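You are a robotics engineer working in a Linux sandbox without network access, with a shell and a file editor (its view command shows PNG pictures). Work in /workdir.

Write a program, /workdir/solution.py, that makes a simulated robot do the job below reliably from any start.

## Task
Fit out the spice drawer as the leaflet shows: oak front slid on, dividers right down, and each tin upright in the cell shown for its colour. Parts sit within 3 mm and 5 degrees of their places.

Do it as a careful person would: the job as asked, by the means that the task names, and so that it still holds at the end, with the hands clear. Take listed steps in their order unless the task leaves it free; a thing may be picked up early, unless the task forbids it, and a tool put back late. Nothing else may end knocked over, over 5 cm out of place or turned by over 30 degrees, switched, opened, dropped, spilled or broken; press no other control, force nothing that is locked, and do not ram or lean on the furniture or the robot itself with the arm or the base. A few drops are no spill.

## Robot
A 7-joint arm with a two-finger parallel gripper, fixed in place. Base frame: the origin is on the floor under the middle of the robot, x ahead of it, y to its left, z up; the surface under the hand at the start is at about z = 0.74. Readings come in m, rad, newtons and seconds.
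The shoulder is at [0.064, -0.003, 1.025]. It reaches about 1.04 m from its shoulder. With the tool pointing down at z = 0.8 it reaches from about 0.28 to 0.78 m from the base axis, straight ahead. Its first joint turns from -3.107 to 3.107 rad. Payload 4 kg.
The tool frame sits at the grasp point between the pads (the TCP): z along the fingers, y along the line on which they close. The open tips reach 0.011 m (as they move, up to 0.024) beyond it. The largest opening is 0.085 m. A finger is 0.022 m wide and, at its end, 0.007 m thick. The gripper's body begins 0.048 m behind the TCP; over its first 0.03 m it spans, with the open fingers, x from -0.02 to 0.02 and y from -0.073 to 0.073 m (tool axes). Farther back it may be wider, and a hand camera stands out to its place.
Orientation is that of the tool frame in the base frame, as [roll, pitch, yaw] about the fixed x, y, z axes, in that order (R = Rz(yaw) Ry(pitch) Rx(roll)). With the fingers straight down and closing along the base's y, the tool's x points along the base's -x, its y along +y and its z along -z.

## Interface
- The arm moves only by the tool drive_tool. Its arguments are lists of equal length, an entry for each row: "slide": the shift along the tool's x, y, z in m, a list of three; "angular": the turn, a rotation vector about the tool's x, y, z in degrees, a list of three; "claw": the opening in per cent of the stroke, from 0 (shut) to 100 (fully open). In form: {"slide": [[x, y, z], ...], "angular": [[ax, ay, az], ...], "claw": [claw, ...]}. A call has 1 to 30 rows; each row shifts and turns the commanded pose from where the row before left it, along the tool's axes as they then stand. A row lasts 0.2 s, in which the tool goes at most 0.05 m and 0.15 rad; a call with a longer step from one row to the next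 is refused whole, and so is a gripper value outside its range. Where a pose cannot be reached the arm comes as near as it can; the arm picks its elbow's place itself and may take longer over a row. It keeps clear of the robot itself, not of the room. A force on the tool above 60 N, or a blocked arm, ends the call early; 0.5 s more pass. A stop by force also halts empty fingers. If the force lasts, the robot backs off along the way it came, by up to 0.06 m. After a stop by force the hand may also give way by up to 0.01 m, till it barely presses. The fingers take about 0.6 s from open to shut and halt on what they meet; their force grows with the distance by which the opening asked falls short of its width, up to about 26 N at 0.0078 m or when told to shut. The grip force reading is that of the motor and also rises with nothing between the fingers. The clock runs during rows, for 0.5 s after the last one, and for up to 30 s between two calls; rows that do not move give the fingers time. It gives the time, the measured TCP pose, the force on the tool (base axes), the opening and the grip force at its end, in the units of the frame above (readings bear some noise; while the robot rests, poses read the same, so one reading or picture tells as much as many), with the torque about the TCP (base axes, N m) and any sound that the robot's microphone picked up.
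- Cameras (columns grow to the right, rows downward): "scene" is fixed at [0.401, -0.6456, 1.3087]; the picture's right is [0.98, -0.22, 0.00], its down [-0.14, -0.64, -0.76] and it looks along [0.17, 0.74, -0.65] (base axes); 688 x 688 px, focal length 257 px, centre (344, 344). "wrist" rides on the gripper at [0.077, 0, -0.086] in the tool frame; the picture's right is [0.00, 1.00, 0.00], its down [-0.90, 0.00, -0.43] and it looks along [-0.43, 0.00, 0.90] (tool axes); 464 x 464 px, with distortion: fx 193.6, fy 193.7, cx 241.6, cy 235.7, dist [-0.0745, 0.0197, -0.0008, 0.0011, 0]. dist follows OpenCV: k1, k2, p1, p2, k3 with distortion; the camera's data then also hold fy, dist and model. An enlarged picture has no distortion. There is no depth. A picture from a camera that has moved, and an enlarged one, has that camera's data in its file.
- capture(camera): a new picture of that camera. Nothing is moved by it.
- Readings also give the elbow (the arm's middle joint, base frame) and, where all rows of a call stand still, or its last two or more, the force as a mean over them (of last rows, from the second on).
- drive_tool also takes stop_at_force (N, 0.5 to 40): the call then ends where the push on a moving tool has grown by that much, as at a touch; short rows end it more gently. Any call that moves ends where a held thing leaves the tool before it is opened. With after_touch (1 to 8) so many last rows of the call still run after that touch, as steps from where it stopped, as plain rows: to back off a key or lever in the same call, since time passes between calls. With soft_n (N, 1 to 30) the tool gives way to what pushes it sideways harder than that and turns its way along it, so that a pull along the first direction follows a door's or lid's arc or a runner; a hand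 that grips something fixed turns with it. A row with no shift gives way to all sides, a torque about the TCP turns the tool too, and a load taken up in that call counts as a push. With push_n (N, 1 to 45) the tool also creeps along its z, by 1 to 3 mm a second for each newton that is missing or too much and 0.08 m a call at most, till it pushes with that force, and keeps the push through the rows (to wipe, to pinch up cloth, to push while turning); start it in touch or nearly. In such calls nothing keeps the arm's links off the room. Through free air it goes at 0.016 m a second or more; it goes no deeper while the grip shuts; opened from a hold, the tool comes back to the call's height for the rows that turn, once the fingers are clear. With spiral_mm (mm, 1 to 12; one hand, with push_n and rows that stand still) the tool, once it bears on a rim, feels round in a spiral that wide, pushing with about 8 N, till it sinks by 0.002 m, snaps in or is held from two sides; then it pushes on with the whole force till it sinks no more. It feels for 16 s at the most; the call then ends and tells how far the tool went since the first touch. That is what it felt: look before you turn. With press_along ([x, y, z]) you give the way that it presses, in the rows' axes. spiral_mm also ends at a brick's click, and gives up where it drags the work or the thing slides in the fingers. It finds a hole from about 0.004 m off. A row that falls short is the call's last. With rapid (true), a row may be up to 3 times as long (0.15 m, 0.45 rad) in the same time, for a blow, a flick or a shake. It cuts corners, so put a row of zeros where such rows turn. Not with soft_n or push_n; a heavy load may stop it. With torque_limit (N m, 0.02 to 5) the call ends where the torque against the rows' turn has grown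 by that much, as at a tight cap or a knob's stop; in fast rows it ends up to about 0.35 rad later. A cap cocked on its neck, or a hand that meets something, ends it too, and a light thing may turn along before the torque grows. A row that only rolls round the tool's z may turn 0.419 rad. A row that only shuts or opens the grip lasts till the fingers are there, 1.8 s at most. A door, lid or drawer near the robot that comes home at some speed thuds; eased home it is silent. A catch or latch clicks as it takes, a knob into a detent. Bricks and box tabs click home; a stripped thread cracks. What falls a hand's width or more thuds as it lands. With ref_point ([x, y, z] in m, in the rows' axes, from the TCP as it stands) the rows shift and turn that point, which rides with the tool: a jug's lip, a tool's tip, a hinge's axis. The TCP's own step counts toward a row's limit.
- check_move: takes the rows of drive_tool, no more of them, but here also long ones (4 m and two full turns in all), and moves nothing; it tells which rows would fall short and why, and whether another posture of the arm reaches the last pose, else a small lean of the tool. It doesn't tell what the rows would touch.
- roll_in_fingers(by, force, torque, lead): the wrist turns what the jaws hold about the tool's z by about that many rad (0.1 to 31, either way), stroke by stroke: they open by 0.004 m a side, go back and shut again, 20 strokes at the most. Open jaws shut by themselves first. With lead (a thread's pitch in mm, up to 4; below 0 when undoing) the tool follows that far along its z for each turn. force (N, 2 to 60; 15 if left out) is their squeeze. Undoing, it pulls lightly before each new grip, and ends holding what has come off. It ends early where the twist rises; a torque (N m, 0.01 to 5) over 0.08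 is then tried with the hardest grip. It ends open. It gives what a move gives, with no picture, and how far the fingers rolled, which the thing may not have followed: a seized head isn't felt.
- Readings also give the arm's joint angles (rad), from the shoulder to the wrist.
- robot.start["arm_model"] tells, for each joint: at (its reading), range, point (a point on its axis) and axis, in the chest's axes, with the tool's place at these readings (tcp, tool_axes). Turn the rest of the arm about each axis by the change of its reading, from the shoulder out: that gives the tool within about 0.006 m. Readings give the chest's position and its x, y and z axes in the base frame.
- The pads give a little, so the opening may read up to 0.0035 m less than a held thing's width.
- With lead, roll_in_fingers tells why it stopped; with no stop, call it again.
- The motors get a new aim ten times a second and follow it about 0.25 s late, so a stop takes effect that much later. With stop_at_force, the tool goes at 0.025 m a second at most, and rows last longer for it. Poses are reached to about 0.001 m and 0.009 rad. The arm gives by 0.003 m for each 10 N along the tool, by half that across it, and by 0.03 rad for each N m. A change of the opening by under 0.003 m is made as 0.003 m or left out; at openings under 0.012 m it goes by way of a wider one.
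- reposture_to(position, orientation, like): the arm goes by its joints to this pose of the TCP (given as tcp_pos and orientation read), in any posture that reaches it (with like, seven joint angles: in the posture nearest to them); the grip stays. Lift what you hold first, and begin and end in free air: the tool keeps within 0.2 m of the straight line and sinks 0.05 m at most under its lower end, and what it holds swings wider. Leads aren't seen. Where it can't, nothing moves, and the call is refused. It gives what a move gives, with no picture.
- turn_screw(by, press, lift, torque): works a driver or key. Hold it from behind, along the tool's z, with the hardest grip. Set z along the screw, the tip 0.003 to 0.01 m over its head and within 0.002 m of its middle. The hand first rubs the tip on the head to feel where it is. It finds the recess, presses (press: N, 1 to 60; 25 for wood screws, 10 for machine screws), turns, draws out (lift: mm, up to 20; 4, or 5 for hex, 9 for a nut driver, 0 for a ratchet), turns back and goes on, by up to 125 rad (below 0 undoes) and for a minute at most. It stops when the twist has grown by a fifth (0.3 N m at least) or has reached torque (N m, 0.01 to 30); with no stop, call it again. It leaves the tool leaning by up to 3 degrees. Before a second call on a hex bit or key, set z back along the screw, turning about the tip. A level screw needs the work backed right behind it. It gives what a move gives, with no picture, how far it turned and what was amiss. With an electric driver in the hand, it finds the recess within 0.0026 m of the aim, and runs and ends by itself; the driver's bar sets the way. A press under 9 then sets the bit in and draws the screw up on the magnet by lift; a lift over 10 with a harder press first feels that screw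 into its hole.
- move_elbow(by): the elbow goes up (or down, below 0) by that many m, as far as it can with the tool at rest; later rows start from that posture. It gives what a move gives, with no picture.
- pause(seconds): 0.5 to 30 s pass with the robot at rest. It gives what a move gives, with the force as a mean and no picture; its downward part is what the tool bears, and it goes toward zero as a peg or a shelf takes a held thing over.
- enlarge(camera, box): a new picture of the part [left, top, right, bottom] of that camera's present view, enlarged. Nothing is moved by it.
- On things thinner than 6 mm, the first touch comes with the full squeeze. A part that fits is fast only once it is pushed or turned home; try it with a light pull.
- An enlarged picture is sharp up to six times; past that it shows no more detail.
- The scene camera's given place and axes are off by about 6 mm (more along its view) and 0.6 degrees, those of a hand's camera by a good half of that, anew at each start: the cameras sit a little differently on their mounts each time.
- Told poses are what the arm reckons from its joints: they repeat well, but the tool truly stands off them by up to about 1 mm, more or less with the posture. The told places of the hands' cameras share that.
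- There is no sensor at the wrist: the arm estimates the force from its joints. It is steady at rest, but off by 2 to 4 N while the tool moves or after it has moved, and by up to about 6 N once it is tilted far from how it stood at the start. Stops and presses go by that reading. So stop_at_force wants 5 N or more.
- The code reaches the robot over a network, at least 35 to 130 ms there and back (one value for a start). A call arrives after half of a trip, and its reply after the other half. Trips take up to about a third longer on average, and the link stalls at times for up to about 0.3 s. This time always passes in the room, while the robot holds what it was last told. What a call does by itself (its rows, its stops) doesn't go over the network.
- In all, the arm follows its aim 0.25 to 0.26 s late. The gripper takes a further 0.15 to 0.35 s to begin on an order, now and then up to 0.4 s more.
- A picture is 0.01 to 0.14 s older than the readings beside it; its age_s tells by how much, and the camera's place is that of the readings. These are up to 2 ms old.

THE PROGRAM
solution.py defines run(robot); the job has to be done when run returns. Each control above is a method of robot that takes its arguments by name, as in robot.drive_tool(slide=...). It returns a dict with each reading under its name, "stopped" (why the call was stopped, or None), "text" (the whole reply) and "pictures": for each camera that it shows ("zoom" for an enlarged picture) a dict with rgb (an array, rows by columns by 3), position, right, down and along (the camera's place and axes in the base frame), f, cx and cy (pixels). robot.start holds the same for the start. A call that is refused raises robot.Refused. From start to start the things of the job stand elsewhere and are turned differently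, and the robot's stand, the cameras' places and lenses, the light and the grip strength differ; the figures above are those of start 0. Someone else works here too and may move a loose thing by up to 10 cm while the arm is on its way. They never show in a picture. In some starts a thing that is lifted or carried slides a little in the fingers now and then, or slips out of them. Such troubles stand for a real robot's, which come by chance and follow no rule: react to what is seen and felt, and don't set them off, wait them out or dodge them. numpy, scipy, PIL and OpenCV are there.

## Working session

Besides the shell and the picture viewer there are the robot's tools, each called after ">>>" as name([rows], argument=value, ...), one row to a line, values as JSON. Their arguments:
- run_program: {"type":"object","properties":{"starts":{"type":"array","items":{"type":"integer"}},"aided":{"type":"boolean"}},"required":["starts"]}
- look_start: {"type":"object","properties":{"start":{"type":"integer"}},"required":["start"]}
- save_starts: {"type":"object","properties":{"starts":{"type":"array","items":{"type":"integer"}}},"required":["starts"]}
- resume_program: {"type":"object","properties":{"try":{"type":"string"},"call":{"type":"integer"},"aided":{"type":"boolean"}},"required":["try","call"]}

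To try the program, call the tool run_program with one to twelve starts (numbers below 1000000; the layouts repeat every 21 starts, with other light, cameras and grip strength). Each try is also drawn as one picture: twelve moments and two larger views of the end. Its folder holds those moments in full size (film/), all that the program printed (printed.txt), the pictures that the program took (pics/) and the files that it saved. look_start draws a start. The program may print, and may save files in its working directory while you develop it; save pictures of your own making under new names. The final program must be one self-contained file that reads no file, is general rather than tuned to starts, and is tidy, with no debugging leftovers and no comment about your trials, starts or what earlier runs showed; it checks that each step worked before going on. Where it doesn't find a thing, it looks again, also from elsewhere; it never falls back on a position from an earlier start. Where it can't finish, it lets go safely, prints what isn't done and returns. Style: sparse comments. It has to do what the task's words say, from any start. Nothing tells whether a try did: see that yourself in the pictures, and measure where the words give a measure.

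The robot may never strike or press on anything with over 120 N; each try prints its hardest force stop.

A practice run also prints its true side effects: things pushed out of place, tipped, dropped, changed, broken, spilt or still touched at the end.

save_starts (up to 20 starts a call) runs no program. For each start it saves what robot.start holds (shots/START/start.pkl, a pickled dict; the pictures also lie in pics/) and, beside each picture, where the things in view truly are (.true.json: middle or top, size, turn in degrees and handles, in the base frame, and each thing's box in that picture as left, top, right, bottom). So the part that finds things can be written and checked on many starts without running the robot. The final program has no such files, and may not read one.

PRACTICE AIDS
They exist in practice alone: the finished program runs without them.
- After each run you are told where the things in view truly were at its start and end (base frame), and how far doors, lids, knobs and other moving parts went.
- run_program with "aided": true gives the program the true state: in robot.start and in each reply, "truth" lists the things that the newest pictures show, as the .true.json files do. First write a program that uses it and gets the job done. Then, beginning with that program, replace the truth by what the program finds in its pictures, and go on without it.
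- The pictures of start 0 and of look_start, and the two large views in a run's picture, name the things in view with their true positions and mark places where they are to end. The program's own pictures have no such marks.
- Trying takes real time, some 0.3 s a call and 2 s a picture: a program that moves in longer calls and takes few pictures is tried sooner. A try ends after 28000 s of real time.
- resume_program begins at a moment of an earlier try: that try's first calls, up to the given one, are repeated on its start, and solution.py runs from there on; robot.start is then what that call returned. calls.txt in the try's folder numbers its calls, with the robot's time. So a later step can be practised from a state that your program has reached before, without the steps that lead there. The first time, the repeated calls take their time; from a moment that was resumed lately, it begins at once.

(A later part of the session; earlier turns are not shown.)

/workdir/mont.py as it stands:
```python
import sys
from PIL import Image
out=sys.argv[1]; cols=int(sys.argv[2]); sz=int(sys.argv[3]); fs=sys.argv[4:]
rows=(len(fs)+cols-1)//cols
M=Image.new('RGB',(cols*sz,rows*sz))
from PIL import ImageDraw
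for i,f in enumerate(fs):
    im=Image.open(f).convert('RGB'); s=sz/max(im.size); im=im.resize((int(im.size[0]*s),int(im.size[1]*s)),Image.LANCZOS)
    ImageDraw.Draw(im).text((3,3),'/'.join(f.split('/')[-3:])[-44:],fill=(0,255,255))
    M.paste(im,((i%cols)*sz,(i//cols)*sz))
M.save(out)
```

>>> run_program(starts=[0,1,2,5,6,8,9,10,13,16])

```text
start 0: the program ran to its end; ended at 35 s after 18 calls; force stops 0; side effects: none; picture: runs/008_start0/film.png
truly, at the start (base frame, m): oak drawer front middle [0.751, -0.314, 0.786], turned 14.0 degrees; long divider middle [0.785, -0.006, 0.767], turned -85.0 degrees; short divider middle [0.715, -0.088, 0.767], turned -85.0 degrees; short divider middle [0.703, 0.063, 0.767], turned -85.0 degrees; short divider middle [0.753, -0.085, 0.767], turned -85.0 degrees; short divider middle [0.741, 0.066, 0.767], turned -85.0 degrees; cinnamon tin middle [0.505, 0.166, 0.782], turned -154.0 degrees; paprika tin middle [0.388, 0.165, 0.782], turned 8.0 degrees; turmeric tin middle [0.42, -0.275, 0.782], turned -114.0 degrees; thyme tin middle [0.71, 0.175, 0.782], turned -78.0 degrees; cloves tin middle [0.566, 0.255, 0.782], turned 50.0 degrees; ginger tin middle [0.635, -0.302, 0.782], turned 130.0 degrees; poppy seeds tin middle [0.746, 0.271, 0.782], turned -94.0 degrees; mace tin middle [0.594, 0.148, 0.782], turned -100.0 degrees; nutmeg tin middle [0.597, -0.395, 0.782], turned -82.0 degrees; juniper tin middle [0.528, -0.283, 0.782], turned -68.0 degrees
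truly, at the end (base frame, m): oak drawer front middle [0.751, -0.314, 0.786], turned 14.0 degrees; long divider middle [0.785, -0.006, 0.767], turned -85.0 degrees; short divider middle [0.715, -0.088, 0.767], turned -85.0 degrees; short divider middle [0.703, 0.063, 0.767], turned -85.0 degrees; short divider middle [0.753, -0.085, 0.767], turned -85.0 degrees; short divider middle [0.741, 0.066, 0.767], turned -85.0 degrees; cinnamon tin middle [0.505, 0.166, 0.782], turned -154.0 degrees; paprika tin middle [0.388, 0.165, 0.782], turned 8.0 degrees; turmeric tin middle [0.42, -0.275, 0.782], turned -114.0 degrees; thyme tin middle [0.71, 0.175, 0.782], turned -78.0 degrees; cloves tin middle [0.566, 0.255, 0.782], turned 50.0 degrees; ginger tin middle [0.635, -0.302, 0.782], turned 130.0 degrees; poppy seeds tin middle [0.746, 0.271, 0.782], turned -94.0 degrees; mace tin middle [0.594, 0.148, 0.782], turned -100.0 degrees; nutmeg tin middle [0.597, -0.395, 0.782], turned -82.0 degrees; juniper tin middle [0.528, -0.283, 0.782], turned -68.0 degrees

start 1: the program ran to its end; ended at 34 s after 18 calls; force stops 0; side effects: none; picture: runs/008_start1/film.png
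truly, at the start (base frame, m): oak drawer front middle [0.721, -0.293, 0.786], turned -35.0 degrees; long divider middle [0.786, 0.022, 0.767], turned -95.0 degrees; short divider middle [0.703, -0.046, 0.767], turned -95.0 degrees; short divider middle [0.718, 0.105, 0.767], turned -95.0 degrees; short divider middle [0.741, -0.05, 0.767], turned -95.0 degrees; short divider middle [0.755, 0.102, 0.767], turned -95.0 degrees; cinnamon tin middle [0.639, 0.317, 0.782], turned -157.0 degrees; paprika tin middle [0.412, 0.111, 0.782], turned 94.0 degrees; turmeric tin middle [0.403, -0.364, 0.782], turned -152.0 degrees; thyme tin middle [0.698, 0.233, 0.782], turned -60.0 degrees; cloves tin middle [0.517, 0.221, 0.782], turned -60.0 degrees; ginger tin middle [0.703, -0.161, 0.782], turned -151.0 degrees; poppy seeds tin middle [0.768, 0.318, 0.782], turned -139.0 degrees; mace tin middle [0.613, 0.213, 0.782], turned -81.0 degrees; nutmeg tin middle [0.551, -0.28, 0.782], turned -40.0 degrees; juniper tin middle [0.44, -0.218, 0.782], turned -62.0 degrees
truly, at the end (base frame, m): oak drawer front middle [0.721, -0.293, 0.786], turned -35.0 degrees; long divider middle [0.786, 0.022, 0.767], turned -95.0 degrees; short divider middle [0.703, -0.046, 0.767], turned -95.0 degrees; short divider middle [0.718, 0.105, 0.767], turned -95.0 degrees; short divider middle [0.741, -0.05, 0.767], turned -95.0 degrees; short divider middle [0.755, 0.102, 0.767], turned -95.0 degrees; cinnamon tin middle [0.639, 0.317, 0.782], turned -157.0 degrees; paprika tin middle [0.412, 0.111, 0.782], turned 94.0 degrees; turmeric tin middle [0.403, -0.364, 0.782], turned -152.0 degrees; thyme tin middle [0.698, 0.233, 0.782], turned -60.0 degrees; cloves tin middle [0.517, 0.221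, 0.782], turned -60.0 degrees; ginger tin middle [0.703, -0.161, 0.782], turned -151.0 degrees; poppy seeds tin middle [0.768, 0.318, 0.782], turned -139.0 degrees; mace tin middle [0.613, 0.213, 0.782], turned -81.0 degrees; nutmeg tin middle [0.551, -0.28, 0.782], turned -40.0 degrees; juniper tin middle [0.44, -0.218, 0.782], turned -62.0 degrees

start 2: the program ran to its end; ended at 37 s after 18 calls; force stops 0; side effects: none; picture: runs/008_start2/film.png
truly, at the start (base frame, m): oak drawer front middle [0.775, -0.306, 0.786], turned 9.0 degrees; long divider middle [0.788, -0.021, 0.767], turned -90.0 degrees; short divider middle [0.712, -0.097, 0.767], turned -90.0 degrees; short divider middle [0.712, 0.055, 0.767], turned -90.0 degrees; short divider middle [0.75, -0.097, 0.767], turned -90.0 degrees; short divider middle [0.75, 0.055, 0.767], turned -90.0 degrees; cinnamon tin middle [0.649, 0.264, 0.782], turned 63.0 degrees; paprika tin middle [0.508, 0.16, 0.782], turned -129.0 degrees; turmeric tin middle [0.479, -0.436, 0.782], turned -60.0 degrees; thyme tin middle [0.728, 0.168, 0.782], turned -81.0 degrees; cloves tin middle [0.419, 0.277, 0.782], turned -52.0 degrees; ginger tin middle [0.664, -0.307, 0.782], turned -153.0 degrees; poppy seeds tin middle [0.745, 0.242, 0.782], turned -81.0 degrees; mace tin middle [0.609, 0.178, 0.782], turned -102.0 degrees; nutmeg tin middle [0.539, -0.304, 0.782], turned -74.0 degrees; juniper tin middle [0.45, -0.283, 0.782], turned -80.0 degrees
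truly, at the end (base frame, m): oak drawer front middle [0.775, -0.306, 0.786], turned 9.0 degrees; long divider middle [0.788, -0.021, 0.767], turned -90.0 degrees; short divider middle [0.712, -0.097, 0.767], turned -90.0 degrees; short divider middle [0.712, 0.055, 0.767], turned -90.0 degrees; short divider middle [0.75, -0.097, 0.767], turned -90.0 degrees; short divider middle [0.75, 0.055, 0.767], turned -90.0 degrees; cinnamon tin middle [0.649, 0.264, 0.782], turned 63.0 degrees; paprika tin middle [0.508, 0.16, 0.782], turned -129.0 degrees; turmeric tin middle [0.479, -0.436, 0.782], turned -60.0 degrees; thyme tin middle [0.728, 0.168, 0.782], turned -81.0 degrees; cloves tin middle [0.419, 0.277, 0.782], turned -52.0 degrees; ginger tin middle [0.664, -0.307, 0.782], turned -153.0 degrees; poppy seeds tin middle [0.745, 0.242, 0.782], turned -81.0 degrees; mace tin middle [0.609, 0.178, 0.782], turned -102.0 degrees; nutmeg tin middle [0.539, -0.304, 0.782], turned -74.0 degrees; juniper tin middle [0.45, -0.283, 0.782], turned -80.0 degrees

start 5: the program ran to its end; ended at 35 s after 18 calls; force stops 0; side effects: none; picture: runs/008_start5/film.png
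truly, at the start (base frame, m): oak drawer front middle [0.757, -0.377, 0.786], turned -4.0 degrees; long divider middle [0.774, -0.068, 0.767], turned -79.0 degrees; short divider middle [0.715, -0.157, 0.767], turned -79.0 degrees; short divider middle [0.685, -0.008, 0.767], turned -79.0 degrees; short divider middle [0.752, -0.15, 0.767], turned -79.0 degrees; short divider middle [0.722, -0.001, 0.767], turned -79.0 degrees; cinnamon tin middle [0.634, 0.244, 0.782], turned -95.0 degrees; paprika tin middle [0.395, 0.049, 0.782], turned -102.0 degrees; turmeric tin middle [0.491, -0.484, 0.782], turned -70.0 degrees; thyme tin middle [0.743, 0.135, 0.782], turned -82.0 degrees; cloves tin middle [0.564, 0.212, 0.782], turned -87.0 degrees; ginger tin middle [0.687, -0.316, 0.782], turned -126.0 degrees; poppy seeds tin middle [0.713, 0.226, 0.782], turned -77.0 degrees; mace tin middle [0.632, 0.127, 0.782], turned -87.0 degrees; nutmeg tin middle [0.694, -0.397, 0.782], turned -82.0 degrees; juniper tin middle [0.491, -0.405, 0.782], turned -87.0 degrees
truly, at the end (base frame, m): oak drawer front middle [0.757, -0.377, 0.786], turned -4.0 degrees; long divider middle [0.774, -0.068, 0.767], turned -79.0 degrees; short divider middle [0.715, -0.157, 0.767], turned -79.0 degrees; short divider middle [0.685, -0.008, 0.767], turned -79.0 degrees; short divider middle [0.752, -0.15, 0.767], turned -79.0 degrees; short divider middle [0.722, -0.001, 0.767], turned -79.0 degrees; cinnamon tin middle [0.634, 0.244, 0.782], turned -95.0 degrees; paprika tin middle [0.395, 0.049, 0.782], turned -102.0 degrees; turmeric tin middle [0.491, -0.484, 0.782], turned -70.0 degrees; thyme tin middle [0.743, 0.135, 0.782], turned -82.0 degrees; cloves tin middle [0.564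, 0.212, 0.782], turned -87.0 degrees; ginger tin middle [0.687, -0.316, 0.782], turned -126.0 degrees; poppy seeds tin middle [0.713, 0.226, 0.782], turned -77.0 degrees; mace tin middle [0.632, 0.127, 0.782], turned -87.0 degrees; nutmeg tin middle [0.694, -0.397, 0.782], turned -82.0 degrees; juniper tin middle [0.491, -0.405, 0.782], turned -87.0 degrees

start 6: the program ran to its end; ended at 33 s after 18 calls; force stops 0; side effects: none; picture: runs/008_start6/film.png
truly, at the start (base frame, m): oak drawer front middle [0.795, -0.246, 0.786], turned -3.0 degrees; long divider middle [0.764, 0.026, 0.767], turned -79.0 degrees; short divider middle [0.704, -0.063, 0.767], turned -79.0 degrees; short divider middle [0.675, 0.086, 0.767], turned -79.0 degrees; short divider middle [0.742, -0.055, 0.767], turned -79.0 degrees; short divider middle [0.712, 0.094, 0.767], turned -79.0 degrees; cinnamon tin middle [0.614, 0.319, 0.782], turned -120.0 degrees; paprika tin middle [0.561, 0.218, 0.782], turned -96.0 degrees; turmeric tin middle [0.421, -0.277, 0.782], turned -130.0 degrees; thyme tin middle [0.722, 0.225, 0.782], turned -70.0 degrees; cloves tin middle [0.422, 0.247, 0.782], turned -65.0 degrees; ginger tin middle [0.615, -0.23, 0.782], turned -133.0 degrees; poppy seeds tin middle [0.713, 0.325, 0.782], turned -132.0 degrees; mace tin middle [0.637, 0.222, 0.782], turned -105.0 degrees; nutmeg tin middle [0.556, -0.365, 0.782], turned -49.0 degrees; juniper tin middle [0.397, -0.164, 0.782], turned 106.0 degrees
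truly, at the end (base frame, m): oak drawer front middle [0.795, -0.246, 0.786], turned -3.0 degrees; long divider middle [0.764, 0.026, 0.767], turned -79.0 degrees; short divider middle [0.704, -0.063, 0.767], turned -79.0 degrees; short divider middle [0.675, 0.086, 0.767], turned -79.0 degrees; short divider middle [0.742, -0.055, 0.767], turned -79.0 degrees; short divider middle [0.712, 0.094, 0.767], turned -79.0 degrees; cinnamon tin middle [0.614, 0.319, 0.782], turned -120.0 degrees; paprika tin middle [0.561, 0.218, 0.782], turned -96.0 degrees; turmeric tin middle [0.421, -0.277, 0.782], turned -130.0 degrees; thyme tin middle [0.722, 0.225, 0.782], turned -70.0 degrees; cloves tin middle [0.422, 0.247, 0.782], turned -65.0 degrees; ginger tin middle [0.615, -0.23, 0.782], turned -133.0 degrees; poppy seeds tin middle [0.713, 0.325, 0.782], turned -132.0 degrees; mace tin middle [0.637, 0.222, 0.782], turned -105.0 degrees; nutmeg tin middle [0.556, -0.365, 0.782], turned -49.0 degrees; juniper tin middle [0.397, -0.164, 0.782], turned 106.0 degrees

start 8: the program ran to its end; ended at 31 s after 18 calls; force stops 0; side effects: none; picture: runs/008_start8/film.png
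truly, at the start (base frame, m): oak drawer front middle [0.705, -0.363, 0.786], turned -11.0 degrees; long divider middle [0.751, -0.069, 0.767], turned -91.0 degrees; short divider middle [0.674, -0.144, 0.767], turned -91.0 degrees; short divider middle [0.676, 0.008, 0.767], turned -91.0 degrees; short divider middle [0.712, -0.145, 0.767], turned -91.0 degrees; short divider middle [0.714, 0.007, 0.767], turned -91.0 degrees; cinnamon tin middle [0.507, 0.109, 0.782], turned -135.0 degrees; paprika tin middle [0.442, 0.016, 0.782], turned -68.0 degrees; turmeric tin middle [0.433, -0.444, 0.782], turned -73.0 degrees; thyme tin middle [0.743, 0.127, 0.782], turned -99.0 degrees; cloves tin middle [0.486, 0.195, 0.782], turned -24.0 degrees; ginger tin middle [0.615, -0.37, 0.782], turned -104.0 degrees; poppy seeds tin middle [0.705, 0.223, 0.782], turned -118.0 degrees; mace tin middle [0.624, 0.106, 0.782], turned -77.0 degrees; nutmeg tin middle [0.537, -0.418, 0.782], turned -70.0 degrees; juniper tin middle [0.461, -0.316, 0.782], turned -88.0 degrees
truly, at the end (base frame, m): oak drawer front middle [0.705, -0.363, 0.786], turned -11.0 degrees; long divider middle [0.751, -0.069, 0.767], turned -91.0 degrees; short divider middle [0.674, -0.144, 0.767], turned -91.0 degrees; short divider middle [0.676, 0.008, 0.767], turned -91.0 degrees; short divider middle [0.712, -0.145, 0.767], turned -91.0 degrees; short divider middle [0.714, 0.007, 0.767], turned -91.0 degrees; cinnamon tin middle [0.507, 0.109, 0.782], turned -135.0 degrees; paprika tin middle [0.442, 0.016, 0.782], turned -68.0 degrees; turmeric tin middle [0.433, -0.444, 0.782], turned -73.0 degrees; thyme tin middle [0.743, 0.127, 0.782], turned -99.0 degrees; cloves tin middle [0.486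, 0.195, 0.782], turned -24.0 degrees; ginger tin middle [0.615, -0.37, 0.782], turned -104.0 degrees; poppy seeds tin middle [0.705, 0.223, 0.782], turned -118.0 degrees; mace tin middle [0.624, 0.106, 0.782], turned -77.0 degrees; nutmeg tin middle [0.537, -0.418, 0.782], turned -70.0 degrees; juniper tin middle [0.461, -0.316, 0.782], turned -88.0 degrees

start 9: the program ran to its end; ended at 35 s after 18 calls; force stops 0; side effects: none; picture: runs/008_start9/film.png
truly, at the start (base frame, m): oak drawer front middle [0.729, -0.35, 0.786], turned -20.0 degrees; long divider middle [0.75, -0.034, 0.767], turned -91.0 degrees; short divider middle [0.673, -0.109, 0.767], turned -91.0 degrees; short divider middle [0.676, 0.043, 0.767], turned -91.0 degrees; short divider middle [0.711, -0.11, 0.767], turned -91.0 degrees; short divider middle [0.714, 0.042, 0.767], turned -91.0 degrees; cinnamon tin middle [0.622, 0.288, 0.782], turned -140.0 degrees; paprika tin middle [0.52, 0.169, 0.782], turned -78.0 degrees; turmeric tin middle [0.42, -0.336, 0.782], turned -106.0 degrees; thyme tin middle [0.714, 0.177, 0.782], turned -92.0 degrees; cloves tin middle [0.461, 0.287, 0.782], turned -58.0 degrees; ginger tin middle [0.635, -0.313, 0.782], turned -176.0 degrees; poppy seeds tin middle [0.723, 0.289, 0.782], turned -113.0 degrees; mace tin middle [0.62, 0.181, 0.782], turned -116.0 degrees; nutmeg tin middle [0.604, -0.428, 0.782], turned 25.0 degrees; juniper tin middle [0.547, -0.329, 0.782], turned -53.0 degrees
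truly, at the end (base frame, m): oak drawer front middle [0.729, -0.35, 0.786], turned -20.0 degrees; long divider middle [0.75, -0.034, 0.767], turned -91.0 degrees; short divider middle [0.673, -0.109, 0.767], turned -91.0 degrees; short divider middle [0.676, 0.043, 0.767], turned -91.0 degrees; short divider middle [0.711, -0.11, 0.767], turned -91.0 degrees; short divider middle [0.714, 0.042, 0.767], turned -91.0 degrees; cinnamon tin middle [0.622, 0.288, 0.782], turned -140.0 degrees; paprika tin middle [0.52, 0.169, 0.782], turned -78.0 degrees; turmeric tin middle [0.42, -0.336, 0.782], turned -106.0 degrees; thyme tin middle [0.714, 0.177, 0.782], turned -92.0 degrees; cloves tin middle [0.461, 0.287, 0.782], turned -58.0 degrees; ginger tin middle [0.635, -0.313, 0.782], turned -176.0 degrees; poppy seeds tin middle [0.723, 0.289, 0.782], turned -113.0 degrees; mace tin middle [0.62, 0.181, 0.782], turned -116.0 degrees; nutmeg tin middle [0.604, -0.428, 0.782], turned 25.0 degrees; juniper tin middle [0.547, -0.329, 0.782], turned -53.0 degrees

start 10: the program ran to its end; ended at 36 s after 18 calls; force stops 0; side effects: none; picture: runs/008_start10/film.png
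truly, at the start (base frame, m): oak drawer front middle [0.711, -0.399, 0.786], turned -7.0 degrees; long divider middle [0.746, -0.053, 0.767], turned -89.0 degrees; short divider middle [0.67, -0.13, 0.767], turned -89.0 degrees; short divider middle [0.669, 0.022, 0.767], turned -89.0 degrees; short divider middle [0.708, -0.129, 0.767], turned -89.0 degrees; short divider middle [0.707, 0.023, 0.767], turned -89.0 degrees; cinnamon tin middle [0.603, 0.206, 0.782], turned -89.0 degrees; paprika tin middle [0.425, 0.091, 0.782], turned -92.0 degrees; turmeric tin middle [0.513, -0.486, 0.782], turned -43.0 degrees; thyme tin middle [0.688, 0.135, 0.782], turned -73.0 degrees; cloves tin middle [0.431, 0.202, 0.782], turned -33.0 degrees; ginger tin middle [0.624, -0.356, 0.782], turned -40.0 degrees; poppy seeds tin middle [0.794, 0.201, 0.782], turned -141.0 degrees; mace tin middle [0.609, 0.102, 0.782], turned -81.0 degrees; nutmeg tin middle [0.539, -0.39, 0.782], turned -86.0 degrees; juniper tin middle [0.435, -0.365, 0.782], turned -53.0 degrees
truly, at the end (base frame, m): oak drawer front middle [0.711, -0.399, 0.786], turned -7.0 degrees; long divider middle [0.746, -0.053, 0.767], turned -89.0 degrees; short divider middle [0.67, -0.13, 0.767], turned -89.0 degrees; short divider middle [0.669, 0.022, 0.767], turned -89.0 degrees; short divider middle [0.708, -0.129, 0.767], turned -89.0 degrees; short divider middle [0.707, 0.023, 0.767], turned -89.0 degrees; cinnamon tin middle [0.603, 0.206, 0.782], turned -89.0 degrees; paprika tin middle [0.425, 0.091, 0.782], turned -92.0 degrees; turmeric tin middle [0.513, -0.486, 0.782], turned -43.0 degrees; thyme tin middle [0.688, 0.135, 0.782], turned -73.0 degrees; cloves tin middle [0.431, 0.202,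 0.782], turned -33.0 degrees; ginger tin middle [0.624, -0.356, 0.782], turned -40.0 degrees; poppy seeds tin middle [0.794, 0.201, 0.782], turned -141.0 degrees; mace tin middle [0.609, 0.102, 0.782], turned -81.0 degrees; nutmeg tin middle [0.539, -0.39, 0.782], turned -86.0 degrees; juniper tin middle [0.435, -0.365, 0.782], turned -53.0 degrees

start 13: the program ran to its end; ended at 36 s after 18 calls; force stops 0; side effects: none; picture: runs/008_start13/film.png
truly, at the start (base frame, m): oak drawer front middle [0.755, -0.444, 0.786], turned -16.0 degrees; long divider middle [0.756, -0.095, 0.767], turned -87.0 degrees; short divider middle [0.684, -0.175, 0.767], turned -87.0 degrees; short divider middle [0.676, -0.023, 0.767], turned -87.0 degrees; short divider middle [0.721, -0.173, 0.767], turned -87.0 degrees; short divider middle [0.714, -0.021, 0.767], turned -87.0 degrees; cinnamon tin middle [0.506, 0.075, 0.782], turned -97.0 degrees; paprika tin middle [0.417, 0.066, 0.782], turned -77.0 degrees; turmeric tin middle [0.509, -0.525, 0.782], turned -104.0 degrees; thyme tin middle [0.688, 0.085, 0.782], turned -73.0 degrees; cloves tin middle [0.508, 0.153, 0.782], turned -48.0 degrees; ginger tin middle [0.652, -0.386, 0.782], turned -136.0 degrees; poppy seeds tin middle [0.723, 0.183, 0.782], turned -123.0 degrees; mace tin middle [0.611, 0.075, 0.782], turned -86.0 degrees; nutmeg tin middle [0.646, -0.517, 0.782], turned -106.0 degrees; juniper tin middle [0.426, -0.43, 0.782], turned -20.0 degrees
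truly, at the end (base frame, m): oak drawer front middle [0.755, -0.444, 0.786], turned -16.0 degrees; long divider middle [0.756, -0.095, 0.767], turned -87.0 degrees; short divider middle [0.684, -0.175, 0.767], turned -87.0 degrees; short divider middle [0.676, -0.023, 0.767], turned -87.0 degrees; short divider middle [0.721, -0.173, 0.767], turned -87.0 degrees; short divider middle [0.714, -0.021, 0.767], turned -87.0 degrees; cinnamon tin middle [0.506, 0.075, 0.782], turned -97.0 degrees; paprika tin middle [0.417, 0.066, 0.782], turned -77.0 degrees; turmeric tin middle [0.509, -0.525, 0.782], turned -104.0 degrees; thyme tin middle [0.688, 0.085, 0.782], turned -73.0 degrees; cloves tin middle [0.508, 0.153, 0.782], turned -48.0 degrees; ginger tin middle [0.652, -0.386, 0.782], turned -136.0 degrees; poppy seeds tin middle [0.723, 0.183, 0.782], turned -123.0 degrees; mace tin middle [0.611, 0.075, 0.782], turned -86.0 degrees; nutmeg tin middle [0.646, -0.517, 0.782], turned -106.0 degrees; juniper tin middle [0.426, -0.43, 0.782], turned -20.0 degrees

start 16: the program ran to its end; ended at 36 s after 18 calls; force stops 0; side effects: none; picture: runs/008_start16/film.png
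truly, at the start (base frame, m): oak drawer front middle [0.738, -0.427, 0.786], turned 29.0 degrees; long divider middle [0.769, -0.154, 0.767], turned -83.0 degrees; short divider middle [0.703, -0.239, 0.767], turned -83.0 degrees; short divider middle [0.684, -0.089, 0.767], turned -83.0 degrees; short divider middle [0.741, -0.235, 0.767], turned -83.0 degrees; short divider middle [0.722, -0.084, 0.767], turned -83.0 degrees; cinnamon tin middle [0.614, 0.117, 0.782], turned -103.0 degrees; paprika tin middle [0.469, 0.026, 0.782], turned -105.0 degrees; turmeric tin middle [0.466, -0.557, 0.782], turned -118.0 degrees; thyme tin middle [0.686, 0.025, 0.782], turned -82.0 degrees; cloves tin middle [0.472, 0.103, 0.782], turned -63.0 degrees; ginger tin middle [0.637, -0.445, 0.782], turned -127.0 degrees; poppy seeds tin middle [0.714, 0.111, 0.782], turned -103.0 degrees; mace tin middle [0.611, -0.009, 0.782], turned -88.0 degrees; nutmeg tin middle [0.546, -0.577, 0.782], turned 175.0 degrees; juniper tin middle [0.514, -0.436, 0.782], turned -17.0 degrees
truly, at the end (base frame, m): oak drawer front middle [0.738, -0.427, 0.786], turned 29.0 degrees; long divider middle [0.769, -0.154, 0.767], turned -83.0 degrees; short divider middle [0.703, -0.239, 0.767], turned -83.0 degrees; short divider middle [0.684, -0.089, 0.767], turned -83.0 degrees; short divider middle [0.741, -0.235, 0.767], turned -83.0 degrees; short divider middle [0.722, -0.084, 0.767], turned -83.0 degrees; cinnamon tin middle [0.614, 0.117, 0.782], turned -103.0 degrees; paprika tin middle [0.469, 0.026, 0.782], turned -105.0 degrees; turmeric tin middle [0.466, -0.557, 0.782], turned -118.0 degrees; thyme tin middle [0.686, 0.025, 0.782], turned -82.0 degrees; cloves tin middle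 [0.472, 0.103, 0.782], turned -63.0 degrees; ginger tin middle [0.637, -0.445, 0.782], turned -127.0 degrees; poppy seeds tin middle [0.714, 0.111, 0.782], turned -103.0 degrees; mace tin middle [0.611, -0.009, 0.782], turned -88.0 degrees; nutmeg tin middle [0.546, -0.577, 0.782], turned 175.0 degrees; juniper tin middle [0.514, -0.436, 0.782], turned -17.0 degrees
```

```bash
cd /workdir; cat runs/008_start16/log.txt | cut -c1-200 | grep go; ls runs/008_start16/pics/*.png | xargs -n1 basename | tr '\n' ' '; python3 mont.py m.png 5 380 $(for s in 0 1 2 5 6 8 9 10 13 16; do ls runs/008_start$s/pics/*zoom.png | sed -n '2p;4p'; done)
```

```text
   go [ 0.56 -0.14  1.08] miss [-0.6 -0.4 -0.4] [-0.146  0.126 -0.221] F [0.  0.7 0.9] w 0.0851 q [-0.3  0.3  0.   1.4 -0.1  1.2  0.4] None
   go [0.56 0.14 1.08] miss [ 0.7 -0.4 -0.2] [-0.233  0.012 -0.111] F [-1.6  0.  -0.2] w 0.0851 q [ 0.3  0.3 -0.1  1.4  0.1  1.2 -0.4] None
   go [0.52 0.4  1.08] miss [1.9 0.4 0.1] [ 0.247 -0.102  0.277] F [-1.4  0.7  0.9] w 0.0851 q [ 0.8  0.6 -0.1  0.9  0.2  1.4 -0.9] None
   go [ 0.5  -0.03  0.95] miss [0.  0.9 0.6] [0.091 0.    0.   ] F [-2.5  1.   1.2] w 0.0851 q [-0.1  0.4 -0.   1.7  0.   1.1  0.1] None
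   go [ 0.57 -0.1   0.92] miss [ 0.7  0.5 -0.1] [-0.206 -0.115  0.126] F [-1.8 -1.4  0.9] w 0.0851 q [ 0.   0.6  0.4  1.4 -0.2  1.1 -1.2] None
   go [0.57 0.04 0.92] miss [0.2 0.3 0. ] [ 0.091 -0.115 -0.069] F [-2.4  0.  -0.4] w 0.0851 q [-0.2  0.6 -0.4  1.5  0.3  1.1  1.3] None
   go [ 0.66 -0.03  0.95] miss [ 0.1 -1.1  0.7] [ 0.024 -0.286  0.115] F [-0.3  0.9 -1. ] w 0.0851 q [-0.1  0.8 -0.   1.   0.   1.4  0. ] None
   go [ 0.64 -0.33  0.96] miss [ 0.3 -0.1 -1. ] [ 0.492 -0.    -0.115] F [-1.6  1.6 -1.2] w 0.0851 q [-0.5  1.  -0.   0.5  0.   1.6  0.5] None
000_scene.png 000_wrist.png 003_zoom.png 005_zoom.png 008_zoom.png 010_zoom.png 013_zoom.png 015_zoom.png 018_zoom.png 020_zoom.png 023_zoom.png 
```

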